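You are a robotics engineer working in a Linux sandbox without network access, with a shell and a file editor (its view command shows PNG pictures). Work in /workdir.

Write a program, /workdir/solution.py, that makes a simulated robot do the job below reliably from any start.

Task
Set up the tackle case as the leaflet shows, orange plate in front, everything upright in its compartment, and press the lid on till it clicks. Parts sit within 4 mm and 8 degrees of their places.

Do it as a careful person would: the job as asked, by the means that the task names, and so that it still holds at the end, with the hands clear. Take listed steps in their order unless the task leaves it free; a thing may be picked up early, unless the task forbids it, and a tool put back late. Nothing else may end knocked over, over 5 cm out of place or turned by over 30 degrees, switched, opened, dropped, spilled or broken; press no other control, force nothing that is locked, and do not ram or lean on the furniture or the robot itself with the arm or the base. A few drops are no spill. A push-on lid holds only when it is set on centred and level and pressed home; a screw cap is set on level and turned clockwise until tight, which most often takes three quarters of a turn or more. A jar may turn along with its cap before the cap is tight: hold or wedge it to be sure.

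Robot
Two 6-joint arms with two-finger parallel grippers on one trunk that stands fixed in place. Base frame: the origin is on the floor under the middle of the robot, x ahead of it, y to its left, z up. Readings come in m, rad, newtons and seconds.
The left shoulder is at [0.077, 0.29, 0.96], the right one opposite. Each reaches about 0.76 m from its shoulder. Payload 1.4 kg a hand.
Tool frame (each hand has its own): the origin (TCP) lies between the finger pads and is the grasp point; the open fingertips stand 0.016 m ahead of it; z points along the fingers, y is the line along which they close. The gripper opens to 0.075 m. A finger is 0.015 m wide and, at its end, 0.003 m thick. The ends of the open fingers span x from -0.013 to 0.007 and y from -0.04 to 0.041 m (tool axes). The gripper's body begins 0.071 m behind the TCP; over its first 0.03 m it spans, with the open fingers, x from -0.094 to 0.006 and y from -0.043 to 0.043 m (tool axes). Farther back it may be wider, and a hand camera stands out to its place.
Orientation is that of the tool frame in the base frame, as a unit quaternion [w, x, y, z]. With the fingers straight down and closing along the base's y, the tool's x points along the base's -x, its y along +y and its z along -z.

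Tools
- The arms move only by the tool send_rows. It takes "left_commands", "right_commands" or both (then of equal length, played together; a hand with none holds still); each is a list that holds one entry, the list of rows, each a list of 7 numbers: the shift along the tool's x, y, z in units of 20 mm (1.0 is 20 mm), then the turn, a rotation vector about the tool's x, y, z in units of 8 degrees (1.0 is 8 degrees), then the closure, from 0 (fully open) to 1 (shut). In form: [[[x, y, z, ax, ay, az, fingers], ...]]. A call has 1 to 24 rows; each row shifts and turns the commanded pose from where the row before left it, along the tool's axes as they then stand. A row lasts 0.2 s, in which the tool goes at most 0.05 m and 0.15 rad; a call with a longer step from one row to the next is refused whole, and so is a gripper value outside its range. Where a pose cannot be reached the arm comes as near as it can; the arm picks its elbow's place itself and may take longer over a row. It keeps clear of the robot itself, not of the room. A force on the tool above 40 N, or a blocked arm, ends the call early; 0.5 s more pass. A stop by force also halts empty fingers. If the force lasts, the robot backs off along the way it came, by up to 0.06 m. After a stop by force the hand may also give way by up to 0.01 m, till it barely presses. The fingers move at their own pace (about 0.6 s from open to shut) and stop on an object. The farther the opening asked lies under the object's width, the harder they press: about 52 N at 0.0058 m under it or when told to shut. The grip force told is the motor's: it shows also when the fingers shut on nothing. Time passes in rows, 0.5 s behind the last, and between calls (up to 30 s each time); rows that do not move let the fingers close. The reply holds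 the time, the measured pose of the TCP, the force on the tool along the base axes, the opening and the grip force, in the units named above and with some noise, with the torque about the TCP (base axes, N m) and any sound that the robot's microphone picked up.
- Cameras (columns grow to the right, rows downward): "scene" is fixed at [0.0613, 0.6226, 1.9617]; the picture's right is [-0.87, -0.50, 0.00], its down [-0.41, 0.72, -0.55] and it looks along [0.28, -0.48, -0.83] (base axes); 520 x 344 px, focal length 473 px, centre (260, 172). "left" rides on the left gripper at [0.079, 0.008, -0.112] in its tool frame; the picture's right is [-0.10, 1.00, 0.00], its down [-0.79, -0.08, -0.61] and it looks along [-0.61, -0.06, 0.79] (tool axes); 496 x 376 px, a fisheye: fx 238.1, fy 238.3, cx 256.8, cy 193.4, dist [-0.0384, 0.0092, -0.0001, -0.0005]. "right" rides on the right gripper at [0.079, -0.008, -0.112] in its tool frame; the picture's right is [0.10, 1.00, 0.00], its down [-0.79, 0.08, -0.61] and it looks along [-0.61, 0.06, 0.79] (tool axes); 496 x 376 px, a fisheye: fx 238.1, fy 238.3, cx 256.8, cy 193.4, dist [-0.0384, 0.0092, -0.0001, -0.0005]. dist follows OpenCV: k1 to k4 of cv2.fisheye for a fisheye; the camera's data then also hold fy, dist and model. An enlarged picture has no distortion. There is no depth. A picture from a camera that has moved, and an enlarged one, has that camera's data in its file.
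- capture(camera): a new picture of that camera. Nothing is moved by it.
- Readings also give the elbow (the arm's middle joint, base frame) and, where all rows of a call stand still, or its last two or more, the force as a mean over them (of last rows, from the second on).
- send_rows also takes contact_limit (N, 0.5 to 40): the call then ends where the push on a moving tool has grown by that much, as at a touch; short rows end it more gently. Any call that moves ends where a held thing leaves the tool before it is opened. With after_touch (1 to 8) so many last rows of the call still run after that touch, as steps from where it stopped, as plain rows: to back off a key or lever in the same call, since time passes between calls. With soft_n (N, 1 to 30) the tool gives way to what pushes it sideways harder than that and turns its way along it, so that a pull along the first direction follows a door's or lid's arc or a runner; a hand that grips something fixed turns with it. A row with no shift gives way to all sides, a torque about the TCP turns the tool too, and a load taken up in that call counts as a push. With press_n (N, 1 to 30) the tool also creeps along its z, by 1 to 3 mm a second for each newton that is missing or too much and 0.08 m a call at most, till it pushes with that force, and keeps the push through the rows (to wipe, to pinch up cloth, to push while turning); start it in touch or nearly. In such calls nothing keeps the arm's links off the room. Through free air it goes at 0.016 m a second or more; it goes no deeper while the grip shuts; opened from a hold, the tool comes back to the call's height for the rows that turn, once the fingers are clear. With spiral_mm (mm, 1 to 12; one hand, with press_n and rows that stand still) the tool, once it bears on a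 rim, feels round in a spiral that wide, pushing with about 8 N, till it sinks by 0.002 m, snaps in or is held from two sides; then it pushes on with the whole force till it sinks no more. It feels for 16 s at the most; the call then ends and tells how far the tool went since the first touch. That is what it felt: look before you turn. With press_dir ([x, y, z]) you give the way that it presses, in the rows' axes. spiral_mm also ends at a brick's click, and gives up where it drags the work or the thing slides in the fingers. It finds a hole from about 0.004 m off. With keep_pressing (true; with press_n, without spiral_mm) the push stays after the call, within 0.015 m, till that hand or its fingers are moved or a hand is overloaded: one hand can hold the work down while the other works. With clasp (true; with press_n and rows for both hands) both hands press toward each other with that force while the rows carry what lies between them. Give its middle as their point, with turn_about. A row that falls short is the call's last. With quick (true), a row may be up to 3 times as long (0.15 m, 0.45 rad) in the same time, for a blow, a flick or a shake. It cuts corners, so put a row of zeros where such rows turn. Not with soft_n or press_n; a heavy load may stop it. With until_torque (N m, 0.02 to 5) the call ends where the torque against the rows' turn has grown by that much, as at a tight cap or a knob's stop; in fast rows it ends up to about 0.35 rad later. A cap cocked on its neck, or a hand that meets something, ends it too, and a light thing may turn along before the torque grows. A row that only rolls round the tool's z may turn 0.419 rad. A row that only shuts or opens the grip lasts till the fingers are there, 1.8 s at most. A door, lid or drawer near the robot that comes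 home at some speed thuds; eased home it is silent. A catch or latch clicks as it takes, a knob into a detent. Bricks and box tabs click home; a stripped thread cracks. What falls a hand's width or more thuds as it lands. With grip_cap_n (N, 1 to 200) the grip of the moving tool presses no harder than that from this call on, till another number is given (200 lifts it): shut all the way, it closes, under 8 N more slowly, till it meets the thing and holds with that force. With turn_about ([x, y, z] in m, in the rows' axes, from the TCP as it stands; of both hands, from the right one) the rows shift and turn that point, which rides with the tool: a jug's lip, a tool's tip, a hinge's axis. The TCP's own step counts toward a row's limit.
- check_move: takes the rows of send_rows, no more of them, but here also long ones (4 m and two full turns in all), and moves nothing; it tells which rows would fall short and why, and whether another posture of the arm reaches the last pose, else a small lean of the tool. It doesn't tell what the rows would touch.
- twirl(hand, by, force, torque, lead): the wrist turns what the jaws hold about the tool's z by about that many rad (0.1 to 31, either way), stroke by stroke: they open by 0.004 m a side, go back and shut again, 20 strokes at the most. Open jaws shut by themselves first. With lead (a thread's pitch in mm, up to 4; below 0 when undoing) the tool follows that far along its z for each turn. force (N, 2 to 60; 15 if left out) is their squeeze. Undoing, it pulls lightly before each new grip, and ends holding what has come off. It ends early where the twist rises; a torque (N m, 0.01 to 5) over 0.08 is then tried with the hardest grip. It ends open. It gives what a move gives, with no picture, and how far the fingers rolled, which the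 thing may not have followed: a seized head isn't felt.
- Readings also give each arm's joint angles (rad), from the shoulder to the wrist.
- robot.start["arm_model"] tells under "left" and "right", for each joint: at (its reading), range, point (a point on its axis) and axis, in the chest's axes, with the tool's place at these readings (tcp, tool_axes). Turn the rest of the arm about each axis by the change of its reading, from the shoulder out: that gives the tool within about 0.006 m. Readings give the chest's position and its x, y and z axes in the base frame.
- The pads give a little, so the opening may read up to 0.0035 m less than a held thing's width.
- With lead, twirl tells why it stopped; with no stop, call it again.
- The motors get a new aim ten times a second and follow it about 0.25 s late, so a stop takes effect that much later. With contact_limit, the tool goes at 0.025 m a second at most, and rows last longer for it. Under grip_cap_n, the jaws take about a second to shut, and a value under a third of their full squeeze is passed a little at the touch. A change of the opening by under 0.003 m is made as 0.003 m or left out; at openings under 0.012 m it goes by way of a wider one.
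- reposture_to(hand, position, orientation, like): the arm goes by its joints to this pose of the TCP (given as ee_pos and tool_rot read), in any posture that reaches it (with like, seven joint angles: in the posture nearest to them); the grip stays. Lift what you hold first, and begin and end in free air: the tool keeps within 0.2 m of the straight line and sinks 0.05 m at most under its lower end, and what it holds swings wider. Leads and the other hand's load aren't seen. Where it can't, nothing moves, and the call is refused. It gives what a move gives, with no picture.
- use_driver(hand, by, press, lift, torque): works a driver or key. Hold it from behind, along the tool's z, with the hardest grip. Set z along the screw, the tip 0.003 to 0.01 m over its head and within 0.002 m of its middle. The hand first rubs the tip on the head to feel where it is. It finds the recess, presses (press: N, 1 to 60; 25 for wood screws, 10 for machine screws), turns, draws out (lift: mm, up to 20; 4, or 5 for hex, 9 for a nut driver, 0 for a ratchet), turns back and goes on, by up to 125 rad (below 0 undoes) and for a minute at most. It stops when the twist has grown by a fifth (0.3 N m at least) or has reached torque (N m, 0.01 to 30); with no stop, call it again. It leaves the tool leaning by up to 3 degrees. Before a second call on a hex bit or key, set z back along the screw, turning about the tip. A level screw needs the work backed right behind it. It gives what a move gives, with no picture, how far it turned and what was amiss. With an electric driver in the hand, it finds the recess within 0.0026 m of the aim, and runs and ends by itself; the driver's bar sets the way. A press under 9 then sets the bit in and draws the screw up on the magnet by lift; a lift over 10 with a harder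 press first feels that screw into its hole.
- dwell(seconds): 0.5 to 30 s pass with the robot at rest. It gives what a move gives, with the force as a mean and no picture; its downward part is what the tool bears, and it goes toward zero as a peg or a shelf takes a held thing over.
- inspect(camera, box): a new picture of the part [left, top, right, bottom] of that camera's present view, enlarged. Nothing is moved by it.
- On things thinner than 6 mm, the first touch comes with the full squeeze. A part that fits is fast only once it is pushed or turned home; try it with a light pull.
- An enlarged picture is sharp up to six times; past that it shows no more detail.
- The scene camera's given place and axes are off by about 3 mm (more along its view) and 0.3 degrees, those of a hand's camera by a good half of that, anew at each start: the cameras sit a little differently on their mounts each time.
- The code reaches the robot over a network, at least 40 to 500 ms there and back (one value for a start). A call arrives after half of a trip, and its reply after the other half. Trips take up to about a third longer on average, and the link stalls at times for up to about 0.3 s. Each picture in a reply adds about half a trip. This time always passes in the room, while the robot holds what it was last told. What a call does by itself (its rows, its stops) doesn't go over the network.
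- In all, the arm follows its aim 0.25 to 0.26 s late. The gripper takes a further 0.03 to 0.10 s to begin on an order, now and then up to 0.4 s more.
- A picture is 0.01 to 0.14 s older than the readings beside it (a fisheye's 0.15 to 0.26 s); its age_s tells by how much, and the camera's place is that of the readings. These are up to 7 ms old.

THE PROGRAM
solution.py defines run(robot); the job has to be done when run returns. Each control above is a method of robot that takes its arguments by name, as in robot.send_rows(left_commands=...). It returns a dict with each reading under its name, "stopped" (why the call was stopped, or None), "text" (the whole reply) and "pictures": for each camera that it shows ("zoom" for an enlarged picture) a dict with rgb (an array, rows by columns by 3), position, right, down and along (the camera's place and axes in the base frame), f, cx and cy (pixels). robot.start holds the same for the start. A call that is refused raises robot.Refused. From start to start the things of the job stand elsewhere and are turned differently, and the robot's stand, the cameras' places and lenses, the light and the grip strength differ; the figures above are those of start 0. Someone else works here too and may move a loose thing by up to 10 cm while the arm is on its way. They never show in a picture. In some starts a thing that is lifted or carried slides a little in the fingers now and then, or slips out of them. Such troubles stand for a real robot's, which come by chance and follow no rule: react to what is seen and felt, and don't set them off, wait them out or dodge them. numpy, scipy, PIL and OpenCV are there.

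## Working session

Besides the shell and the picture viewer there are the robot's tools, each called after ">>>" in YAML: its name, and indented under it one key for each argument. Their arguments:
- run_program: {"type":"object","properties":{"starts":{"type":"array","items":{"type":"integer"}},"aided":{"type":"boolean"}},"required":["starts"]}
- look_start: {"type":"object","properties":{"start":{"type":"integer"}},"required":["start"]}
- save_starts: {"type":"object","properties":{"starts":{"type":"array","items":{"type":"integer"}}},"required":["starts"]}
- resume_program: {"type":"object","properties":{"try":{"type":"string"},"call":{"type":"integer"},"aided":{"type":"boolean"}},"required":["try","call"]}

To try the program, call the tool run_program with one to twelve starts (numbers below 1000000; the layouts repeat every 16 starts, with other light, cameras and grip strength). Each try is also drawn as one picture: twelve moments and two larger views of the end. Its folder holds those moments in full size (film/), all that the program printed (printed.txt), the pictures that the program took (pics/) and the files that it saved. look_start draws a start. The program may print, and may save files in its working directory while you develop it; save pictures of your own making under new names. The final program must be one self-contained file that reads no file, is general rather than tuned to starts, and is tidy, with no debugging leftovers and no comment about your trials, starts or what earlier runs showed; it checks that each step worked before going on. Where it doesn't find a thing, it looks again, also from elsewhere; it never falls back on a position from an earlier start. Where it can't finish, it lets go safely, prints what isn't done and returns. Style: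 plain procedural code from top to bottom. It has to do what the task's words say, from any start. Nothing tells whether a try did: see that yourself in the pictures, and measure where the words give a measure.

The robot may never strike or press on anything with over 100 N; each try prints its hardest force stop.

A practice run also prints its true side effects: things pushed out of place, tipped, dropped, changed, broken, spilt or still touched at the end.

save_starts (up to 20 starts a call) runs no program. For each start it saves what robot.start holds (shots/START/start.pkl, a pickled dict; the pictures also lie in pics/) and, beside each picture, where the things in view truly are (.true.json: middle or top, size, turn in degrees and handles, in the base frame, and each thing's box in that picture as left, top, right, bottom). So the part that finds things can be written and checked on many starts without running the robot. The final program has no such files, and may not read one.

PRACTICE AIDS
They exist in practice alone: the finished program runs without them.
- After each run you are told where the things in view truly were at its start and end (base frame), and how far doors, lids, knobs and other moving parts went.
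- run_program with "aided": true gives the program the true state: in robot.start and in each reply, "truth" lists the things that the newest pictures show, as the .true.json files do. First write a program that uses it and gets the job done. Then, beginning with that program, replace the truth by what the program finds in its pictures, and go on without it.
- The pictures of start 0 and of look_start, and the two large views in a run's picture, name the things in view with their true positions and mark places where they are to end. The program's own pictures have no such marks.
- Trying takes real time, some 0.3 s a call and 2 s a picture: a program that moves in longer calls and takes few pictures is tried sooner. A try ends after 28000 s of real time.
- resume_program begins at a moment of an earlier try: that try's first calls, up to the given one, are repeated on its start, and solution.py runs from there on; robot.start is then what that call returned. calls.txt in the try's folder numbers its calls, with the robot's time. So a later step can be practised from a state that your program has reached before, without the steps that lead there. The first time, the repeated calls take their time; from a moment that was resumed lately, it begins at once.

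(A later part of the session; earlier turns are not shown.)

```bash
cd /workdir; cat src/a_base.py src/b_cam.py
```

```text
"""Sets up the tackle case as the leaflet shows and presses its lid on.

Lengths are in metres. The world frame is the robot's base frame, raised so that the table top is z = 0.
The case frame has x towards the back row (the orange plate is at -x) and y to the left.
"""
from itertools import islice
from types import SimpleNamespace

import cv2
import numpy as np
from scipy import ndimage
from scipy.spatial.transform import Rotation

DEG = np.pi / 180
inv = np.linalg.inv
norm = np.linalg.norm


class Unfinished(Exception):
    """A step could not be done."""


class Slipped(Exception):
    """What a hand held has left its fingers."""


# ---------------------------------------------------------------- poses

def about(axis, angle):
    """Rotation matrices about a coordinate axis."""
    angle = np.asarray(angle, float)
    R = np.zeros(angle.shape + (3, 3))
    i, j = (axis + 1) % 3, (axis + 2) % 3
    R[..., axis, axis] = 1
    R[..., i, i] = R[..., j, j] = np.cos(angle)
    R[..., j, i], R[..., i, j] = np.sin(angle), -np.sin(angle)
    return R


def pose(point, R=np.eye(3)):
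    point = np.asarray(point, float)
    T = np.zeros(np.broadcast_shapes(point.shape[:-1], R.shape[:-2]) + (4, 4))
    T[..., :3, :3], T[..., :3, 3], T[..., 3, 3] = R, point, 1
    return T


def flat(x, y, yaw=0.0, z=0.0):
    """Pose of something that stands level."""
    return pose(np.stack(np.broadcast_arrays(x, y, z), -1), about(2, yaw))


def nudge(step):
    """Pose from a shift and a rotation vector."""
    step = np.array(step, float)
    return pose(step[..., :3], Rotation.from_rotvec(step[..., 3:]).as_matrix())


def offset(T):
    """Shift and rotation vector of a pose."""
    return np.concatenate([T[..., :3, 3], Rotation.from_matrix(T[..., :3, :3]).as_rotvec()], -1)


def gap(A, B):
    """Shift and turn from B to A, in world axes."""
    turn = Rotation.from_matrix(A[..., :3, :3] @ B[:3, :3].T).as_rotvec()
    return np.concatenate([A[..., :3, 3] - B[:3, 3], turn], -1)


def apply(T, points):
    return points @ np.swapaxes(T[..., :3, :3], -1, -2) + T[..., None, :3, 3]


def raised(T, height):
    return pose([0, 0, height]) @ T


def heading(T):
    return np.arctan2(T[..., 1, 0], T[..., 0, 0])


def wrap(angle, period=2 * np.pi):
    return (angle + period / 2) % period - period / 2


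def attitude(yaw, lean, tip=0.0):
    """Tool axes: the fingers point down, lean towards yaw and close across it."""
    return about(2, yaw) @ about(0, tip) @ about(1, np.pi - np.asarray(lean))


def grid(*axes):
    return np.stack(np.meshgrid(*axes, indexing="ij"), -1).reshape(-1, len(axes))


# ---------------------------------------------------------------- arms

JOINTS = [0, 1, 3, 4, 5, 6]
JOINT_ZERO = np.array([0, 0, 0, 0, np.pi / 2, 0])
JOINT_LOW = np.array([-1.6, -1.0, 0.34, -1.41, -1.35, -1.93])
JOINT_HIGH = np.array([1.6, 1.9, 2.8, 1.41, 1.35, 1.93])
FRICTION_LAG = np.array([0.0042, 0.014, 0.0075, 0.006, 0.0065, 0.006])
BIAS_LIMIT = np.array([0.009, 0.025, 0.025, 0.017, 0.009, 0.009])
FULL_OPENING = 0.075
TABLE_GUESS = 0.74
BACKLASH = np.array([0.0027, 0.0002, 0.0009, 0.001, 0.0003, 0.0011])
TYPICAL_SAG = np.array([0.025, 0.019, 0.031])

# Why an arm is not where it is read: joint offsets, sag, the stand of its base, the seat of its camera, and
# a rest that wanders with the posture. One Kalman filter holds these for both arms, and the case's x, y, yaw.
OFFSETS, SAG, STAND, MOUNT, WANDER = slice(0, 6), slice(6, 9), slice(9, 15), slice(15, 21), slice(21, 27)
ERROR_SPREAD = 0.001 * np.array([9, 11, 9, 45, 22, 40, 8, 8, 8, 14, 3, 1, 3, 9, 0.1,
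                                 1.1, 1.1, 2.8, 2.2, 2.2, 2.2, 0.6, 0.6, 0.6, 1.2, 1.2, 1.2])
CASE_STATE = slice(54, 57)


def read_pose(reply, hand):
    turn = Rotation.from_quat(np.roll(reply[hand + "_tool_rot"], -1))
    return pose(reply[hand + "_ee_pos"], turn.as_matrix())


def camera_pose(picture):
    axes = np.stack([picture["right"], picture["down"], picture["along"]], 1)
    return pose(picture["position"], Rotation.from_matrix(axes).as_matrix())


def make_arm(start, hand):
    """Link lengths and camera mount of one arm, from the robot's own description."""
    model = start["arm_model"][hand]
    side = 1 if hand == "left" else -1
    sign = np.array([-side, 1, 1, 1, -side, -side])
    point = np.array(model["point"])[JOINTS]
    at = (np.array(model["at"])[JOINTS] - JOINT_ZERO) * sign
    axis = np.array(model["axis"][5])
    wrist = point[4] + axis * ((point[5] - point[4]) @ axis)
    bones = np.diff([point[1], point[2], point[3], wrist], axis=0)
    links = norm(bones, axis=1)
    mount = inv(read_pose(start, hand)) @ camera_pose(start["pictures"][hand])
    return SimpleNamespace(
        hand=hand, side=side, sign=sign, links=links, mount=mount,
        base=np.r_[point[0, :2], point[1, 2]] + start["chest position"], jut=norm(point[1, :2] - point[0, :2]),
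        crook=at[2] - np.arccos(bones[0] @ bones[1] / links[0] / links[1]),
        tcp=np.array(model["tool_axes"]) @ (model["tcp"] - wrist), lens=start["pictures"][hand],
        errors=np.arange(27) + 27 * (side < 0), q=at, aim=at, bias=np.zeros(6),
        link=at, way=np.zeros(6), closure=0.0, width=FULL_OPENING, in_step=False, held=None, cast=0, post=None)


def link_angles(arm, q):
    return np.cumsum(q[..., 1:4], -1) - [0, arm.crook, 0]


def forward(arm, q):
    """Tool pose at joint angles q."""
    angles = link_angles(arm, q)
    out, up = arm.jut + np.sin(angles) @ arm.links, np.cos(angles) @ arm.links
    R = about(2, q[..., 0]) @ about(1, angles[..., 2]) @ about(0, q[..., 4]) @ about(2, q[..., 5])
    wrist = arm.base + np.stack([out * np.cos(q[..., 0]), out * np.sin(q[..., 0]), up], -1)
    return pose(wrist + R @ arm.tcp, R)


def inverse(arm, T):
    """Joint angles for tool poses T; beyond reach, the elbow is straight."""
    wrist = T[..., :3, 3] - T[..., :3, :3] @ arm.tcp - arm.base
    azimuth = np.arctan2(wrist[..., 1], wrist[..., 0])
    M = about(2, -azimuth) @ T[..., :3, :3]
    pitch = np.arctan2(M[..., 0, 2], M[..., 2, 2]) % (2 * np.pi)
    upper, fore, last = arm.links
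    out = np.hypot(wrist[..., 0], wrist[..., 1]) - arm.jut - last * np.sin(pitch)
    up = wrist[..., 2] - last * np.cos(pitch)
    bend = np.arccos(np.clip((out ** 2 + up ** 2 - upper ** 2 - fore ** 2) / (2 * upper * fore), -1, 1))
    shoulder = np.arctan2(out, up) - np.arctan2(fore * np.sin(bend), upper + fore * np.cos(bend))
    elbow = bend + arm.crook
    return np.stack([azimuth, shoulder, elbow, pitch - shoulder - elbow,
                     -np.arcsin(np.clip(M[..., 1, 2], -1, 1)), np.arctan2(M[..., 1, 0], M[..., 1, 1])], -1)


def joint_error(arm, q, way, errors):
    """True minus read joint angles, after moving that way."""
    levers = np.sin(link_angles(arm, q)) * (arm.links + [0, 0, 0.056]) @ np.tri(3)
    return errors[..., OFFSETS] + ((TYPICAL_SAG + errors[..., SAG]) * levers) @ np.eye(6)[1:4] - BACKLASH * way


def stand(arm, errors):
    return pose(arm.base) @ nudge(errors[..., STAND]) @ pose(-arm.base)


def tool_pose(w, arm, state=None):
    """Where the tool truly is."""
    errors = (w.state if state is None else state)[..., arm.errors]
    return stand(arm, errors) @ forward(arm, arm.q + joint_error(arm, arm.q, arm.way, errors)) @ nudge(errors[..., WANDER])


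def eye_pose(w, arm, state=None):
    """Where the hand's camera truly is."""
    errors = (w.state if state is None else state)[..., arm.errors]
    return tool_pose(w, arm, state) @ arm.mount @ nudge(errors[..., MOUNT])


def joints_for(w, arm, T, way=0):
    """Joint readings at which the tool truly is at T."""
    errors = w.state[arm.errors]
    q = inverse(arm, inv(stand(arm, errors)) @ T @ inv(nudge(errors[WANDER])))
    return q - joint_error(arm, q - errors[OFFSETS], way, errors)


def case_pose(w, state=None):
    return flat(*np.moveaxis((w.state if state is None else state)[..., CASE_STATE], -1, 0))


def loosen_case(w, shift, turn):
    """Admits that the case may have moved by about that much."""
    w.spread[CASE_STATE, CASE_STATE] += np.diag([shift, shift, turn]) ** 2


def correct(w, misses, noise):
    """Kalman update that brings misses(state) towards zero; misses takes a stack of states."""
    state = w.state
    for _ in range(3):
        miss, H = slopes(misses, state)
        gain = w.spread @ H.T @ inv(H @ w.spread @ H.T + noise)
        state = w.state - gain @ (miss + H @ (w.state - state))
    keep = np.eye(len(state)) - gain @ H
    w.state, w.spread = state, keep @ w.spread @ keep.T + gain @ noise @ gain.T


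def slopes(function, x):
    values = function(np.vstack([x, x + 1e-6 * np.eye(len(x))]))
    return values[0], (values[1:] - values[0]).T / 1e-6


def note_posture(w, arm, q, tool):
    """Takes joint readings, refined by the finer reading of the tool's pose."""
    miss, J = slopes(lambda q: gap(forward(arm, q), tool) * np.repeat([1, 0.25], 3), q)
    q = q - np.linalg.solve(J.T @ J + 0.0003 * np.eye(6), J.T @ miss)
    keep, wander = np.exp(-norm(q - arm.q) / 1.5), arm.errors[WANDER]
    w.state[wander] *= keep
    w.spread[wander] *= keep
    w.spread[:, wander] *= keep
    w.spread[wander, wander] += (1 - keep ** 2) * ERROR_SPREAD[WANDER] ** 2
    arm.q, arm.link = q, np.clip(arm.link, q - BACKLASH, q + BACKLASH)
    arm.way = (q - arm.link) / BACKLASH


def take_readings(w, reply):
    for arm in w.arms:
        q = (np.array(reply[arm.hand + "_joint angles"])[JOINTS] - JOINT_ZERO) * arm.sign
        note_posture(w, arm, q, read_pose(reply, arm.hand))
        arm.width = reply[arm.hand + "_gripper_width"]


def begin(robot):
    arms = [make_arm(robot.start, hand) for hand in ("left", "right")]
    w = SimpleNamespace(robot=robot, arms=arms, random=np.random.default_rng(0), things=[], rack=[], tried=[], places=leaflet(),
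                        restless=0, heard="", edge=0.24, state=np.zeros(57), spread=np.diag(np.r_[ERROR_SPREAD, ERROR_SPREAD, 0.1, 0.1, 1]) ** 2)
    heights = [arm.errors[STAND][2] for arm in arms]
    w.state[heights] = -TABLE_GUESS
    w.spread[np.ix_(heights, heights)] += 0.003 ** 2
    take_readings(w, robot.start)
    return w


# ---------------------------------------------------------------- motion

def send(w, arm, aims, rest=1, **options):
    """Commands the arm through joint aims, then rests some rows. Tells whether it ran to the end."""
    rows, T = [], forward(arm, arm.aim)
    for aim in np.clip(aims, JOINT_LOW, JOINT_HIGH):
        step = gap(forward(arm, aim), T)
        stride = np.clip(0.25 * (min(aim[2], arm.aim[2]) - arm.crook), 0.04, 0.125)
        count = int(max(norm(step[:3]) / 0.042, norm(step[3:]) / 0.125, abs(aim[2] - arm.aim[2]) / stride)) + 1
        for U in forward(arm, np.linspace(arm.aim, aim, count + 1)[1:]):
            rows.append([*(offset(inv(T) @ U) / np.repeat([0.02, 8 * DEG], 3)), arm.closure])
            T = U
        arm.aim = aim
    rows += [[0] * 6 + [arm.closure]] * rest
    for part in np.array_split(np.array(rows, float), (len(rows) + 23) // 24):
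        reply = w.robot.send_rows(**{arm.hand + "_commands": [part.tolist()]}, **options)
        take_readings(w, reply)
        w.heard += reply.get("heard") or ""
        stopped = reply["stopped"] or "out of reach" in reply["text"]
        if stopped:
            for each in w.arms:
                each.aim, each.in_step = each.q, False
        if arm.held and arm.width < arm.held.sort.thinnest:
            raise Slipped
        if stopped:
            return False
    return True


def drive(w, arm, path, free, **options):
    """Runs the joints through a path, aiming past their friction. A move in free air teaches the aims' bias."""
    aims, last, way = [], arm.q, np.zeros(6)
    for q in path:
        moves = np.abs(q - last) > 0.0005
        arm.link = np.where(moves & (way * (q - last) < 0), np.clip(arm.link, last - BACKLASH, last + BACKLASH), arm.link)
        way, last = np.where(moves, np.sign(q - last), way), np.where(moves, q, last)
        aims.append(q + arm.bias + way * FRICTION_LAG)
    gain = np.clip(np.abs(path[-1] - arm.q) / 0.03, 0.3, 0.6) * np.abs(way)
    done = send(w, arm, aims, **options)
    if done and free:
        arm.bias = np.clip(arm.bias + gain * np.clip(path[-1] - arm.q, -0.015, 0.015), -BIAS_LIMIT, BIAS_LIMIT)
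    return done


def glide(w, arm, *targets, pace=0.03, free=True, **options):
    """Moves the tool in straight lines through true poses."""
    path, start = [], arm.q
    for T in targets:
        goal = joints_for(w, arm, T, arm.way)
        goal = np.clip(joints_for(w, arm, T, np.where(np.abs(goal - start) > 0.001, np.sign(goal - start), arm.way)),
                       JOINT_LOW, JOINT_HIGH)
        A, B = forward(arm, start), forward(arm, goal)
        length = max(norm(B[:3, 3] - A[:3, 3]), 0.3 * np.abs(goal - start).max())
        share = np.sin(np.linspace(0, np.pi / 2, int(1.4 * length / pace) + 3)[1:])[:, None]
        poses = forward(arm, start + share * (goal - start))
        poses[:, :3, 3] = A[:3, 3] + share * (B - A)[:3, 3]
        path += list(inverse(arm, poses))
        start = goal
    return drive(w, arm, path, free, **options)


def inch(w, arm, T, slack=0.0004, pace=0.006, free=True, **options):
    """A short move to a true pose. A joint that would gain less than slack stays at rest, held by its friction."""
    need = joints_for(w, arm, T, arm.way) - arm.q
    J = slopes(lambda q: gap(forward(arm, q), forward(arm, arm.q)) * np.repeat([1, 0.06], 3), arm.q)[1]
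    chosen = grid(*[[0, 1]] * 6)
    steps = np.linalg.pinv(J * chosen[:, None]) @ J @ need * chosen
    step = steps[np.argmin((((steps - need) @ J.T) ** 2).sum(1) + slack ** 2 * chosen.sum(1))]
    play = BACKLASH * (np.sign(step) - arm.way) * (step != 0)
    share = np.linspace(0, 1, int(norm(J[:3] @ step) / pace) + 2)[1:, None]
    return drive(w, arm, arm.q + play + share * step, free, **options)


def get_in_step(w, arm):
    """Rows are relative, so after a stop the command is pinned to a known pose again. Needs free air."""
    if not arm.in_step:
        arm.aim = np.clip(arm.q, JOINT_LOW + 0.05, JOINT_HIGH - 0.05)
        T = forward(arm, arm.aim)
        like = np.insert(arm.aim * arm.sign + JOINT_ZERO, 2, 0)
        turn = np.roll(Rotation.from_matrix(T[:3, :3]).as_quat(), 1)
        take_readings(w, w.robot.reposture_to(hand=arm.hand, position=T[:3, 3].tolist(),
                                              orientation=turn.tolist(), like=like.tolist()))
        arm.in_step = True


def set_opening(w, arm, width):
    """Moves the fingers to that opening, with the joints left at rest, and waits until they are there."""
    arm.closure = float(np.clip(1 - width / FULL_OPENING, 0, 1))
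    for _ in range(4):
        send(w, arm, [arm.q + arm.bias if arm.in_step else arm.aim])
        if abs(arm.width - width) < 0.002:
            break


def squeeze(w, arm, force):
    """Shuts the fingers with that force and returns the opening."""
    arm.closure = 1.0
    send(w, arm, [arm.aim], rest=3, grip_cap_n=force)
< truncated lines 358-398 >
...int's wall."""
    long_walls = grid(ROW * np.arange(-1.5, 2), np.linspace(-0.132, 0.132, 45))
    across = grid(ROW * np.arange(-1, 2), np.linspace(-0.024, 0.024, 11)).sum(1)
    ends = grid([WALL / 2 - CASE_HALF[1], CASE_HALF[1] - WALL / 2], across)[:, ::-1]
    wall = np.repeat(np.arange(6), [45] * 4 + [33] * 2)
    return np.c_[np.vstack([long_walls, ends]), RIM - 0.0008 - 0.001 * np.isin(wall, (1, 2))], np.eye(3)[(wall < 4) * 1], wall


# ---------------------------------------------------------------- pictures

WOOD = np.array([5.13, 4.92, 4.57])


def pixels(lens, points):
    """Pixels of points in the camera's frame."""
    sideways, depth = points[..., :2], points[..., 2:]
    if lens.get("model") != "fisheye":
        return [lens["cx"], lens["cy"]] + lens["f"] * sideways / np.maximum(depth, 1e-3)
    radius = norm(sideways, axis=-1, keepdims=True) + 1e-12
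    angle = np.minimum(np.arctan2(radius, depth), 1.6)
    angle = angle * np.polyval([*lens["dist"][::-1], 1], angle ** 2)
    return [lens["cx"], lens["cy"]] + sideways / radius * angle * [lens["f"], lens["fy"]]


def project(view, points):
    return pixels(view.lens, apply(inv(view.pose), points))


def on_level(view, uv, height):
    """Where the rays through pixels meet a level plane."""
    lens = view.lens
    plane = (uv - [lens["cx"], lens["cy"]]) / [lens["f"], lens.get("fy", lens["f"])]
    if lens.get("model") == "fisheye":
        radius = angle = norm(plane, axis=-1, keepdims=True) + 1e-12
        for _ in range(4):
            angle = radius / np.polyval([*lens["dist"][::-1], 1], angle ** 2)
        plane = plane / radius * np.tan(np.minimum(angle, 1.5))
    rays = np.concatenate([plane, np.ones_like(plane[..., :1])], -1) @ view.pose[:3, :3].T
    return view.pose[:3, 3] + rays * (height - view.pose[2, 3]) / np.minimum(rays[..., 2:], -1e-3)


def sample(image, uv):
    uv = (uv - 0.5).astype(np.float32)
    return cv2.remap(image, uv[..., 0], uv[..., 1], cv2.INTER_LINEAR, borderMode=cv2.BORDER_REPLICATE)


def cover(view, parts, margin=0):
    """Mask of the picture that convex point sets hide."""
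    mask = np.zeros(view.rgb.shape[:2], np.uint8)
    for part in parts:
        edges = np.linspace(part[:, None], part[None], 5).reshape(-1, 3) if len(part) < 20 else part
        corners = np.clip(project(view, edges), -3000, 3000).astype(np.int32)
        cv2.fillConvexPoly(mask, cv2.convexHull(corners), 1)
    return cv2.dilate(mask, np.ones((2 * margin + 1,) * 2, np.uint8))


def snap(w, arm, target=None, radius=0.05):
    """A picture from a hand's camera; with a target point, an enlarged one of that radius around it."""
    if target is None:
        picture = w.robot.capture(camera=arm.hand)["pictures"][arm.hand]
    else:
        seen = apply(inv(eye_pose(w, arm)), target[None])[0]
        half = min(arm.lens["f"] * radius / norm(seen), 150)
        middle = np.clip(pixels(arm.lens, seen), half, np.array(arm.lens["rgb"].shape[1::-1]) - half)
        box = [int(v) for v in (*(middle - half), *(middle + half))]
        picture = w.robot.inspect(camera=arm.hand, box=box)["pictures"]["zoom"]
    note_posture(w, arm, arm.q, camera_pose(picture) @ inv(arm.mount))
    view = SimpleNamespace(arm=arm, lens=picture, rgb=picture["rgb"], pose=eye_pose(w, arm), tints={})
    view.log = np.log(cv2.GaussianBlur(view.rgb.astype(np.float32), (0, 0), 0.6) + 4) - np.float32(arm.cast)
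    in_the_way = []
    for each in w.arms:
        parts = hand_parts(each.width)[:5 if each is arm else 6]
        if each.held and target is None:
            parts += [apply(each.held.pose, shape) for _, shape in each.held.sort.parts if shape is not CLEAR_PLATE]
        parts = [apply(tool_pose(w, each), part) for part in parts]
        in_the_way += [part for part in parts if each is arm or apply(inv(view.pose), part)[:, 2].min() > 0.02]
    view.blind = cover(view, in_the_way, int(picture["f"] / 100))
    if target is None:
        v, u = np.indices(view.blind.shape)
        view.blind[np.hypot(u - picture["cx"], v - picture["cy"]) > 1.01 * picture["f"]] = 1
    view.blind[:2] = view.blind[-2:] = view.blind[:, :2] = view.blind[:, -2:] = 1
    return view


def tint(view, colour):
    """By how much each pixel passes as that colour; below zero it does not."""
    if colour not in view.tints:
        red, green, blue = np.moveaxis(view.log, 2, 0)
        a, b = red - green, blue - green
        margins = {
            "red": lambda: [a - 0.68, b + 0.5],
            "pink": lambda: [2 * (a - 0.32), 0.78 - a, 2 * (b + 0.13), 2 * (0.3 - b), red - 4.4],
            "purple": lambda: [2 * (a - 0.06), b - 0.2],
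            "blue": lambda: [2 * (-0.08 - a), b - 0.2],
            "teal": lambda: [-0.25 - a, b + 0.28, 0.28 - b],
            "green": lambda: [-0.17 - a, -0.27 - b],
            "yellow": lambda: [np.maximum(-0.62 - b, np.minimum(-0.3 - b, 3 * (0.1 - a))), 2 * (0.29 - 0.22 * b - a), a + 0.1],
            "orange": lambda: [2 * (a - 0.5), 2 * (a - 0.29 + 0.22 * b), -0.5 - b],
            "black": lambda: [4.45 - red, 2 * (0.33 - a), 2 * (a + 0.2), 2 * (0.24 - b)],
            "grey": lambda: [2 * (0.37 - np.abs(a - b)), 2 * (0.22 - np.abs(a)), red - 4.0],
            "wood": lambda: [a - 0.12, 0.34 - a, -0.22 - b, b + 0.6, red - 4.5],
        }
        view.tints[colour] = np.min(margins[colour](), 0)
    return view.tints[colour]


def balance(w, arm):
    """Finds a camera's colour cast from the wooden table under it."""
    view = snap(w, arm)
    uv = project(view, grid(np.arange(0.38, 0.75, 0.01), np.arange(-0.55, 0.55, 0.01), [0]))[:, None]
    colours = sample(view.log, uv)[sample(view.blind, uv) == 0]
    arm.cast = np.median(colours[colours[:, 0] - colours[:, 2] > 0.3], 0) - WOOD


def table_edge(views):
    """How far ahead the table begins: there the colour along its plane turns warm and bright."""
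    xs, steps = np.arange(0.2, 0.44, 0.003), []
    points = grid(xs, np.arange(-0.4, 0.41, 0.02), [0]).reshape(len(xs), -1, 3)
    for view in views:
        uv = project(view, points)
        warmth, seen = sample(view.log, uv) @ [2, 0, -1], sample(view.blind, uv) == 0
        steps.append(np.clip(warmth[3:] - warmth[:-3], -0.3, 0.3) * seen[3:] * seen[:-3])
    return xs[np.hstack(steps).sum(1).argmax() + 2]


def seat_camera(w, arm, views):
    """Finds how the camera sits on the hand, from where the open fingertips show in several pictures."""
    light = np.exp(np.median([view.log[..., 0] for view in views], 0))
    tips = np.array([[0.0052, side * (arm.width / 2 + 0.0018), 0.015] for side in (-1, 1)])
    found = []
    for u, v in pixels(arm.lens, apply(inv(arm.mount), tips)).astype(int) - 12:
        window = light[v:v + 24, u:u + 24]
        dark, bright = np.percentile(window, 5), np.median(window[:4])
        finger = np.clip(2 * (bright - window) / max(bright - dark, 1) - 0.5, 0, 1)
        labels = ndimage.label(finger > 0.1)[0]
        finger *= labels == labels[-1, finger[-1].argmax()]
        rows = finger.sum(1) + 1e-6
        tip = finger * np.clip((14 - np.cumsum(rows)) / rows + 1, 0, 1)[:, None] + 1e-9
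        found.append(np.array(ndimage.center_of_mass(tip))[::-1] + [u + 0.5, v + 0.5])

    def misses(state):
        seen = apply(inv(arm.mount @ nudge(state[:, arm.errors[MOUNT]])), tips)
        return (pixels(arm.lens, seen) - found).reshape(-1, 4)

    if np.abs(misses(w.state[None])).max() < 9:
        correct(w, misses, 0.3 ** 2 * np.eye(4))


def consensus(w, strength, reach, rates):
    """The unknowns, each of spread 1, that bring most points onto strong edges. Each point has a row of
    strengths from -reach to reach, and a row of rates at which the unknowns move it."""
    count, guesses = strength.shape[1], w.random.normal(size=(3000, 6))
    for stage in range(9):
        blurred = ndimage.gaussian_filter1d(strength, max(count / 8 * 0.62 ** stage, 0.8), axis=1)
        blurred[:, [0, -1]] = 0
        index = np.clip(np.rint((guesses @ rates.T / reach + 1) * (count - 1) / 2).astype(int), 0, count - 1)
        score = blurred[np.arange(len(rates)), index].sum(1) * np.exp(-0.01 * (guesses ** 2).sum(1))
        best = guesses[np.argsort(-score)[:40]]
        a, b, c = best[w.random.integers(0, 40, (3, 600))]
        guesses = np.vstack([best, a + 0.6 * (b - c) + w.random.normal(size=a.shape) * 0.1 * 0.6 ** stage])
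    return best[0]


# ---------------------------------------------------------------- the case as a calibration target

def rim_profiles(view, grey, T, reach):
    """Looks across each visible rim point for a bright stripe, with the case at T in the camera's frame.

    Returns the steps across (pixels), the stripe's strength there, how a nudge of the case moves each
    point across, and each point's wall.
    """
    points, along, wall = rim_points()
    uv = pixels(view.lens, apply(T, points))
    rates = np.stack([pixels(view.lens, apply(T, points + 1e-5 * e)) - uv for e in np.eye(3)], 1) / 1e-5
    normal = (rates * along[..., None]).sum(1)[:, ::-1] * [-1, 1]
    normal /= norm(normal, axis=1, keepdims=True) + 1e-9
    rates = (rates * normal[:, None]).sum(2)
    half = np.maximum(np.abs((rates[:, :2] * along[:, 1::-1]).sum(1)) * WALL / 2, 0.7)[:, None]
    steps = np.arange(-reach, reach + 0.01, 0.25 if reach < 4 else 0.5)
    rise, fall = [sample(grey, uv[:, None] + normal[:, None] * (steps + side * (half - 0.7))[..., None])
                  - sample(grey, uv[:, None] + normal[:, None] * (steps + side * (half + 0.7))[..., None])
                  for side in (-1, 1)]
    seen = (sample(view.blind, uv[:, None])[:, 0] == 0) & (apply(T, points)[:, 2] > 0.02)
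    return steps, rise[seen], fall[seen], np.c_[rates, np.cross(points, rates)][seen], wall[seen]


def fit_rim(w, view, T, spread):
    """Fits the rim of the case to a picture, from pose T in the camera's frame with that covariance.

    Returns the pose, its information matrix, and the share of each wall that agrees (nan: not in view).
    """
    grey = cv2.GaussianBlur(np.log(view.rgb[..., 1:].mean(2, dtype=np.float32) + 10), (0, 0), 0.6)
    root, J = np.linalg.cholesky(spread), rim_profiles(view, grey, T, 1)[3]
    if len(J) < 40:
        return T, np.zeros((6, 6)), np.full(6, np.nan)
    reach = int(np.clip(2.5 * np.percentile(norm(J @ root, axis=1), 80), 5, 60))
    steps, rise, fall, J, _ = rim_profiles(view, grey, T, reach)
    stripe = np.clip(rise + fall + np.minimum(rise, fall), 0, 0.3)
    prior, start, T = inv(spread), T, T @ nudge(root @ consensus(w, stripe, reach, J @ root))
    for reach in (3.5, 2.5, 2, 1.5, 1.5):
        steps, rise, fall, J, wall = rim_profiles(view, grey, T, reach)
        peak = np.clip((rise + fall).argmax(1), 1, len(steps) - 2)
        left, top, right = np.take_along_axis(rise + fall, peak[:, None] + [-1, 0, 1], 1).T
        miss = steps[peak] + np.clip((left - right) / np.minimum(left - 2 * top + right, -1e-9), -2, 2) / 8
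        trust = np.clip(top / 0.15, 0, 1) ** 2 * (np.abs(steps[peak]) < reach - 0.3)
        step = np.zeros(6)
        for _ in range(5):
            weight = 4 * trust / (1 + ((miss - J @ step) / 0.4) ** 2)
            information = J.T @ (J * weight[:, None])
            step = np.linalg.solve(information + prior, J.T @ (weight * miss) - prior @ offset(inv(start) @ T))
        T = T @ nudge(step)
    agrees = (np.abs(miss - J @ step) < 0.7) & (trust > 0.2)
    return T, information, np.array([agrees[wall == k].mean() if (wall == k).sum() > 9 else np.nan for k in range(6)])


def best_row(w, view, fit):
    """The rows look alike, so a fit from afar is tried a row to each side as well."""
    spread = np.diag(np.repeat([0.004, 0.01], 3)) ** 2
    fits = [fit] + [fit_rim(w, view, fit[0] @ pose([shift, 0, 0]), spread) for shift in (-ROW, ROW)]
    return max(fits, key=lambda fit: np.nansum(fit[2]))


def case_misses(w, arm, T):
    """How far the case lies from pose T in the camera's frame, as a function of the filter's state."""
    return lambda state: offset(inv(eye_pose(w, arm, state) @ T) @ case_pose(w, state))


def rim_holds(shares):
    """Whether a fit is borne out by enough walls to pin the case down."""
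    seen = ~np.isnan(shares)
    return seen[:4].sum() > 1 and seen[4:].any() and shares[seen].min() > 0.25 and shares[seen].mean() > 0.65


def absorb(w, view, T, information):
    """Corrects the arm's errors and the case's place from the case's pose T in the camera's frame."""
    noise = 1.5 * inv(information + np.eye(6)) + np.diag(np.repeat([0.0001, 0.0003], 3)) ** 2
    miss, H = slopes(case_misses(w, view.arm, T), w.state)
    if miss @ np.linalg.solve(H @ w.spread @ H.T + noise, miss) > 40:
        loosen_case(w, 0.01, 0.05)
    correct(w, case_misses(w, view.arm, T), noise)
    view.pose = eye_pose(w, view.arm)


def track_case(w, view):
    """Looks for the case where it is expected. Tells whether it is there."""
    T = inv(view.pose) @ case_pose(w)
    H = slopes(case_misses(w, view.arm, T), w.state)[1]
    spread = 2 * H @ w.spread @ H.T + np.diag(np.repeat([0.0015, 0.003], 3)) ** 2
    fit = fit_rim(w, view, T, spread)
    T, information, shares = best_row(w, view, fit) if spread[0, 0] > 0.01 ** 2 else fit
    if rim_holds(shares):
        absorb(w, view, T, information)
    return rim_holds(shares)


def spot_case(w, view):
    """Looks for the case anywhere in a picture: a grey oblong with the right rim. Tells whether it is there."""
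    cell = 0.006
    xs, ys = np.arange(0.2, 0.95, cell), np.arange(-0.6, 0.6, cell)
    uv = project(view, grid(xs, ys, [0.03]).reshape(len(xs), len(ys), 3))
    grey = np.where(sample(view.blind, uv) > 0, 0, np.where(sample(tint(view, "grey"), uv) > 0, 1, -1))
    span, yaws, scores = np.arange(-32, 33) * cell, w.state[CASE_STATE][2] + np.arange(-90, 90, 7.5) * DEG, []
    for yaw in yaws:
        beyond = (np.abs(grid(span, span) @ about(2, yaw)[:2, :2]) - CASE_HALF - 0.005).max(1)
        pattern = np.select([beyond < 0, beyond < 0.03], [1.0, -1.0]).reshape(65, 65)
        scores.append(cv2.filter2D(grey.astype(np.float32), -1, pattern, borderType=cv2.BORDER_CONSTANT))
    scores, fits = np.array(scores), []
    for _ in range(3):
        k, i, j = np.unravel_index(scores.argmax(), scores.shape)
        scores[:, max(i - 20, 0):i + 20, max(j - 20, 0):j + 20] = -np.inf
        for along in (0, -0.02, 0.02):
            guess = inv(view.pose) @ flat(xs[i], ys[j], yaws[k]) @ pose([along, 0, 0])
            fits.append(fit_rim(w, view, guess, np.diag([0.01, 0.012, 0.01, 0.04, 0.04, 0.07]) ** 2))
        good = [fit for fit in fits if rim_holds(fit[2]) and np.sum(fit[2] > 0.5) >= 5]
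        if good:
            T, information, _ = best_row(w, view, max(good, key=lambda fit: np.nansum(fit[2])))
            w.state[CASE_STATE] = *(view.pose @ T)[:2, 3], heading(view.pose @ T)
            loosen_case(w, 0.1, 1)
            absorb(w, view, T, information)
            return True
    return False
```

```bash
cd /workdir; tail -8 src/a_base.py; head -45 src/b_cam.py; cat src/c_things.py
```

```text
def squeeze(w, arm, force):
    """Shuts the fingers with that force and returns the opening."""
    arm.closure = 1.0
    send(w, arm, [arm.aim], rest=3, grip_cap_n=force)
    return arm.width


# ---------------------------------------------------------------- shapes

def block(x, y, z):
    return grid(x, y, z).astype(float)


def turned(*profile):
    """Points of a round body, from (radius, height) pairs."""
    return np.array([[r * np.cos(a), r * np.sin(a), z] for r, z in profile for a in np.arange(0, 360, 15) * DEG])


def mirrored(heights, *profile):
    """Points of a prism that is symmetric about x, from (x, half width) pairs."""
    return np.array([[x, side * y, z] for x, y in profile for side in (-1, 1) for z in heights])


def footprint(half, z=0.001):
    """Points spread over a level box."""
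    return grid(*[np.linspace(-h, h, int(2 * h / 0.012) + 2) for h in half], [z])


def hand_parts(width):
    """The hand as convex point sets in the tool frame: two lower fingers, two upper ones, body, camera."""
    lower = [(0.006, 0.016, 0.003), (-0.005, 0.016, 0.003), (0.007, -0.024, 0.010), (-0.045, -0.024, 0.010)]
    upper = lower[2:] + [(-0.094, -0.05, 0.022), (-0.094, -0.071, 0.022), (0.007, -0.071, 0.022)]
    parts = [np.array([[x, side * (width / 2 + y), z] for x, z, thick in profile for y in (0, thick)])
             for profile in (lower, upper) for side in (-1, 1)]
    camera = [(0.101, -0.123), (0.088, -0.106), (0.084, -0.136), (0.0, -0.11), (0.0, -0.15)]
    return parts + [block([-0.094, 0.007], [-0.045, 0.045], [-0.17, -0.068]),
                    np.array([[x, y, z] for x, z in camera for y in (-0.02, 0.02)])]


RIM, WALL, ROW, SLOT_PITCH = 0.042, 0.003, 0.061, 0.0685
CASE_HALF = np.array([0.093, 0.14])


def rim_points():
    """Points along the top of the case's walls, the walls' directions there, and each point's wall."""
    long_walls = grid(ROW * np.arange(-1.5, 2), np.linspace(-0.132, 0.132, 45))
    across = grid(ROW * np.arange(-1, 2), np.linspace(-0.024, 0.024, 11)).sum(1)
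    ends = grid([WALL / 2 - CASE_HALF[1], CASE_HALF[1] - WALL / 2], across)[:, ::-1]
    wall = np.repeat(np.arange(6), [45] * 4 + [33] * 2)
    return np.c_[np.vstack([long_walls, ends]), RIM - 0.0008 - 0.001 * np.isin(wall, (1, 2))], np.eye(3)[(wall < 4) * 1], wall


# ---------------------------------------------------------------- things

POT = turned((0.0184, 0), (0.0193, 0.016), (0.0195, 0.0226), (0.0179, 0.024))
SPOOL = turned((0.0229, 0.0172), (0.0229, 0.0185), (0.0224, 0.019))
BOBBER = turned((0.0135, 0.0139), (0.0125, 0.0237), (0.0066, 0.029))
WEIGHT = turned((0.0118, 0), (0.013, 0.003), (0.0127, 0.008), (0.0113, 0.015), (0.0075, 0.021), (0.004, 0.0246))
LURE = mirrored((0.001, 0.014), (-0.0228, 0.0036), (-0.003, 0.0096), (0.0188, 0.0105), (0.0345, 0.0056), (0.0378, 0.0015))
TAIL = mirrored((0.006, 0.0094), (-0.038, 0.0095), (-0.023, 0.0033))
DIVIDER = np.vstack([block([-0.027, 0.027], [-0.001, 0.001], [0]), block([-0.0285, 0.0285], [-0.001, 0.001], [0.003, 0.036])])
RACKED_DIVIDER = block([-0.0285, 0.0285], [-0.001, 0.001], [0.012, 0.036])
HANDLE = block([-0.0395, 0.0395], [-0.0063, 0.0063], [0.0125, 0.0345])
LID_HALF, LID_TOP = np.array([0.1432, 0.0949]), 0.012
CLEAR_PLATE = block(*np.outer(LID_HALF, [-1, 1]), [0, LID_TOP])
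RACK_FLOOR, CASE_FLOOR = 0.008, 0.004


def kind(name, parts, half, height, grip_height, symmetry=0.0, level=0.0):
    """A sort of thing: its coloured convex parts, half its footprint, its height, where it is gripped, the
    turn after which it looks the same (0 if round), and the height at which it stands before it is packed."""
    half = np.broadcast_to(half, 2)
    return SimpleNamespace(name=name, parts=parts, half=half, extent=LID_HALF if name == "lid" else half,
                           height=height, grip_height=grip_height, symmetry=symmetry, level=level,
                           thinnest=max(2 * half[1] - 0.007, 0.0007))


KINDS = {each.name: each for each in (
    kind("gold lure", [("yellow", LURE), ("red", TAIL)], (0.0385, 0.011), 0.016, 0.013, 2 * np.pi),
    kind("teal lure", [("teal", LURE), ("red", TAIL)], (0.0385, 0.011), 0.016, 0.013, 2 * np.pi),
    kind("green pot", [("green", POT)], 0.0195, 0.024, 0.019),
    kind("black pot", [("black", POT)], 0.0195, 0.024, 0.019),
    kind("spool", [("blue", SPOOL)], 0.023, 0.019, 0.016),
    kind("red bobber", [("red", BOBBER)], 0.0135, 0.035, 0.016),
    kind("yellow bobber", [("yellow", BOBBER)], 0.0135, 0.035, 0.016),
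    kind("pink weight", [("pink", WEIGHT)], 0.013, 0.03, 0.013),
    kind("purple weight", [("purple", WEIGHT)], 0.013, 0.03, 0.013),
    kind("divider", [("orange", DIVIDER)], (0.0285, 0.001), 0.036, 0.028, np.pi, RACK_FLOOR),
    kind("lid", [("orange", HANDLE), ("grey", CLEAR_PLATE)], (0.0405, 0.007), 0.035, 0.026, np.pi))}
DIVIDERS, LID = KINDS["divider"], KINDS["lid"]


def place(name, x, y, yaw=0.0, z=CASE_FLOOR):
    """A place in the case, and whether its part is there."""
    return SimpleNamespace(sort=KINDS[name], pose=flat(x, y, yaw, z), filled=False)


def leaflet():
    """The places that the leaflet shows, in its order."""
    outer, inner = 0.1033, 0.0343
    return [place("divider", ROW, 0), place("divider", 0, SLOT_PITCH), place("divider", 0, -SLOT_PITCH),
            place("divider", -ROW, SLOT_PITCH), place("divider", -ROW, 0), place("divider", -ROW, -SLOT_PITCH),
            place("gold lure", ROW, 0.069, -np.pi / 2), place("teal lure", ROW, -0.069, -np.pi / 2),
            place("green pot", 0, outer), place("spool", 0, 0.032),
            place("spool", 0, -0.032), place("black pot", 0, -outer),
            place("red bobber", -ROW, outer), place("yellow bobber", -ROW, inner),
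            place("pink weight", -ROW, -inner), place("purple weight", -ROW, -outer),
            place("lid", 0, 0, np.pi / 2, 0.034)]


def silhouette(view, points):
    """The corners of a convex point set that make its outline in a picture, in order."""
    seen = apply(inv(view.pose), points)
    plane = (seen[:, :2] / np.maximum(seen[:, 2:], 1e-3)).astype(np.float32)
    return points[cv2.convexHull(plane, returnPoints=False)[:, 0]]


def outline(view, points):
    """Points spread along a silhouette, their pixels, and the outward normals there."""
    ring = silhouette(view, points)
    sides = np.roll(ring, -1, 0) - ring
    lengths = norm(project(view, ring + sides) - project(view, ring), axis=1)
    counts = np.ceil(lengths / max(lengths.sum() / 70, 1) + 1e-6).astype(int)
    side = np.repeat(np.arange(len(ring)), counts)
    points = ring[side] + sides[side] * np.concatenate([(np.arange(n) + 0.5) / n for n in counts])[:, None]
    uv = project(view, points)
    normal = (project(view, points + 0.01 * sides[side]) - uv)[:, ::-1] * [1, -1]
    return points, uv, normal / (norm(normal, axis=1, keepdims=True) + 1e-12)


def compartment(w, points):
    """A number for the compartment in which each point of the case frame lies; 0 outside the case."""
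    row = np.rint(points[:, 0] / ROW)
    number = 10 * (row + 2)
    for x, y in [each.pose[:2, 3] for each in w.places if each.filled and each.sort is DIVIDERS]:
        number += (row == round(x / ROW)) & (points[:, 1] > y)
    return number * (np.abs(points[:, :2]) < CASE_HALF).all(1)


def behind_wall(w, view, points):
    """Which points the walls and dividers of the case hide from the camera."""
    eye, points = apply(inv(case_pose(w)), view.pose[None, :3, 3])[0], apply(inv(case_pose(w)), points)
    at_rim = points + (eye - points) * np.clip((RIM + 0.002 - points[:, 2:]) / max(eye[2] - points[:, 2].min(), 1e-3), 0, 1)
    return compartment(w, points) != compartment(w, at_rim)


def edge_profiles(w, view, parts, T, steps, fine):
    """Looks across the outline of a thing at pose T for the place where its colour ends; if fine, for any
    sharp step, as sheen takes the colour from the very edge.

    Returns the edge's strength at those steps (pixels) across each visible point, how a nudge of
    the thing moves each point, and the share of the outline that is in view.
    """
    found, half = [], max(2 * (steps[1] - steps[0]), 1)
    for colour, shape in parts:
        points, uv, normal = outline(view, apply(T, shape))
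        seen = (sample(view.blind, uv[:, None])[:, 0] == 0) & ~behind_wall(w, view, points)
        others = [apply(T, other) for _, other in parts if other is not shape and other is not CLEAR_PLATE]
        if others:
            seen &= sample(cover(view, others, 1), uv[:, None])[:, 0] == 0
        rates = np.stack([((project(view, points + 1e-5 * e) - uv) * normal).sum(1) for e in T[:3, :3].T], 1) / 1e-5
        inner, middle, outer = [uv[:, None] + normal[:, None] * (steps + shift)[:, None] for shift in (-half, 0, half)]
        drop = np.tanh(4 * sample(tint(view, colour), inner)) - np.tanh(4 * sample(tint(view, colour), outer))
        if fine:
            drop = 0.2 * drop + np.tanh(2 * norm(sample(view.log, inner) - sample(view.log, outer), axis=2))
        drop = np.maximum(drop, 0) * (sample(view.blind, middle) == 0)
        found.append(np.c_[drop, rates, np.cross(apply(inv(T), points), rates), seen])
    found = np.vstack(found)
    seen = found[:, -1] > 0
    return found[seen, :-7], found[seen, -7:-1], seen.mean()


def fit_outline(w, view, parts, T, spread):
    """Fits a thing's coloured parts to a picture, from pose T with that spread (shifts and turns, its own axes).

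    Returns the pose, the share of the visible outline that agrees, and the share that is in view.
    """
    scale = view.lens["f"] / norm(T[:3, 3] - view.pose[:3, 3])
    first, last = float(np.clip(2.5 * scale * max(spread[:3]), 4, 60)), max(2.0, 0.001 * scale)
    prior, start = np.diag(1 / (np.array(spread) + 1e-5) ** 2), T
    for reach, fine in ((first, False), (0.6 * first, False), (3.5 * last, True), (last, True), (last, True)):
        steps = np.linspace(-reach, reach, 49)
        drop, J, in_view = edge_profiles(w, view, parts, T, steps, fine)
        if fine and reach > last:
            root = np.minimum(spread, np.repeat([0.0015, 0.06], 3))
            T = T @ nudge(root * consensus(w, np.minimum(drop, 0.6), reach, J * root))
            continue
        peak = np.argmax(drop * (1 - 0.5 * (steps / reach) ** 2), 1)
        weight = drop ** 2 * (np.abs(steps - steps[peak][:, None]) <= max(reach / 12, 1)) + 1e-9
        miss, trust = weight @ steps / weight.sum(1), np.clip(drop[np.arange(len(J)), peak] / 0.4, 0, 1) ** 2
        step = np.zeros(6)
        for _ in range(4):
            weight = trust / (1 + ((miss - J @ step) / (0.3 * reach)) ** 2) / (0.6 * reach) ** 2
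            step = np.linalg.solve(J.T @ (J * weight[:, None]) + prior, J.T @ (weight * miss) - prior @ offset(inv(start) @ T))
        T = T @ nudge(step)
    agrees = (np.abs(miss - J @ step) < 0.6 + 0.0003 * scale) & (trust > 0.2)
    return T, agrees.sum() / max(len(agrees), 1), in_view


def blob_shape(moments):
    """Middle and covariance of a patch of pixels."""
    area = moments["m00"] + 1e-9
    spread = np.array([[moments["mu20"], moments["mu11"]], [moments["mu11"], moments["mu02"]]]) / area
    return np.array([moments["m10"], moments["m01"]]) / area, spread + 0.5 * np.eye(2)


def guess_poses(view, sort, shape, middle, spread, level):
    """Poses of a thing whose main part, of that shape, would make such a patch; the likeliest first."""
    point = on_level(view, middle, level + (shape[:, 2].min() + shape[:, 2].max()) / 2)
    guesses = []
    for yaw in np.arange(0, sort.symmetry or 0.01, 7.5 * DEG):
        T = flat(*(point - about(2, yaw) @ shape.mean(0))[:2], yaw, level)
        model = blob_shape(cv2.moments(project(view, silhouette(view, apply(T, shape))).astype(np.float32)))
        guesses.append((norm(np.log(np.linalg.eigvals(inv(model[1]) @ spread).real)), yaw, T))
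    guesses.sort(key=lambda guess: guess[0])
    opposite = [guess for guess in guesses if abs(wrap(guess[1] - guesses[0][1])) > 150 * DEG]
    return [T for unlike, _, T in guesses[:1] + opposite[:1] if unlike < 1.2]


def filled(w, view, parts, T):
    """The least share of a part's visible inside that has the part's colour."""
    shares = []
    for colour, shape in parts:
        ring = outline(view, apply(T, shape))[0]
        inside = np.linspace(ring, ring.mean(0), 6)[1:-1].reshape(-1, 3)
        uv = project(view, inside)[:, None]
        seen = (sample(view.blind, uv)[:, 0] == 0) & ~behind_wall(w, view, inside)
        shares.append(np.mean(sample(tint(view, colour), uv)[seen] > 0) if seen.any() else 0.5)
    return min(shares[0], 0.4 + min(shares))


def in_case(w, T, margin=0.0):
    return bool((np.abs((inv(case_pose(w)) @ T)[:2, 3]) < CASE_HALF + margin).all())


def within(sort, T, point, margin):
    return bool((np.abs(apply(inv(T), point[None])[0, :2]) < sort.half + margin).all())


def share_of(view, colour, points):
    """The share of the visible points that has a colour; nan if most are hidden."""
    uv = project(view, points)[:, None]
    seen = sample(view.blind, uv) == 0
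    return np.mean(sample(tint(view, colour), uv)[seen] > 0) if seen.mean() > 0.5 else np.nan


def near_enough(view, point):
    return norm(point - view.pose[:3, 3]) < 2.6 * view.pose[2, 3] + 0.05


def lid_poses(view, middle):
    """The pose of the lid, if the orange patch at that pixel is its handle: the clear plate greys the wood around."""
    poses = flat(*on_level(view, middle, HANDLE[:, 2].mean())[:2], np.arange(0, 180, 5) * DEG)
    points = footprint(LID_HALF - 0.01, LID_TOP)
    shares = np.nan_to_num([share_of(view, "grey", apply(T, points[np.abs(points[:, 1]) > 0.03])) for T in poses])
    return [poses[ndimage.uniform_filter1d(shares, 5, mode="wrap").argmax()]] if shares.max() > 0.6 else []


def spot(w, view, sort):
    """Sightings of things of a sort that stand on the table or in the case."""
    parts = [("orange", RACKED_DIVIDER)] if sort is DIVIDERS else sort.parts
    colour, shape = parts[0]
    mask = ((tint(view, colour) > 0) & (view.blind == 0)).astype(np.uint8)
    _, labels, boxes, _ = cv2.connectedComponentsWithStats(mask)
    found = []
    for label in np.flatnonzero(boxes[1:, 4] > 20) + 1:
        hull = cv2.convexHull(np.argwhere(labels == label)[:, ::-1].astype(np.float32) + 0.5)
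        middle, spread = blob_shape(cv2.moments(hull))
        point = on_level(view, middle, 0.015)
        if not (w.edge < point[0] < 0.86 and abs(point[1]) < 0.8 and near_enough(view, point)):
            continue
        if colour == "orange" and in_case(w, pose(point), 0.025):
            continue
        guesses = guess_poses(view, sort, shape, middle, spread, CASE_FLOOR if in_case(w, pose(point)) else sort.level)
        if colour == "orange":
            lids = lid_poses(view, middle)
            guesses = lids if sort is LID else [] if lids else guesses
        for T in guesses:
            T, agrees, in_view = fit_outline(w, view, parts, T, standing(sort, 0.005 if sort is LID else 0.003))
            fill = filled(w, view, parts, T)
            if agrees > 0.6 and in_view > 0.45 and agrees * fill > (0.72 if colour == "black" else 0.42):
                doubt = norm(point - view.pose[:3, 3]) ** 2 / (view.pose[2, 3] * (agrees * in_view) ** 2)
                found.append(SimpleNamespace(sort=sort, pose=T, doubt=doubt, merit=agrees * fill * len(sort.parts)))
    return found


def standing(sort, shift):
    """The spread of a thing that stands level, within about that much of where it is expected."""
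    return [shift, shift, 0.001, 0, 0, 30 * shift * (sort.symmetry > 0)]


def overlap(a, b):
    return within(a.sort, a.pose, b.pose[:3, 3], 0.008) or within(b.sort, b.pose, a.pose[:3, 3], 0.008)


def notice(w, view):
    """Brings the list of loose things up to date with a picture."""
    w.things = [thing for thing in w.things if not (near_enough(view, thing.pose[:3, 3]) and share_of(
        view, "wood", apply(thing.pose, footprint(0.6 * thing.sort.half, thing.sort.height / 3))) > 0.8)]
    settled = [SimpleNamespace(sort=each.sort, pose=case_pose(w) @ each.pose) for each in w.places if each.filled]
    sorts = [sort for sort in KINDS.values() if any(each.sort is sort and not each.filled for each in w.places)]
    for seen in sorted((seen for sort in sorts for seen in spot(w, view, sort)), key=lambda seen: -seen.merit):
        if any(overlap(seen, other) for other in settled):
            continue
        settled.append(seen)
        known = [thing for thing in w.things if overlap(seen, thing)]
        if not known:
            w.things.append(seen)
        elif seen.doubt < known[0].doubt and (seen.sort is known[0].sort or seen.merit > known[0].merit):
            vars(known[0]).update(vars(seen))
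    for thing in w.things:
        if thing.sort is DIVIDERS and not any(within(DIVIDERS, T, thing.pose[:3, 3], 0.018) for T in w.rack):
            w.rack.append(thing.pose)
```

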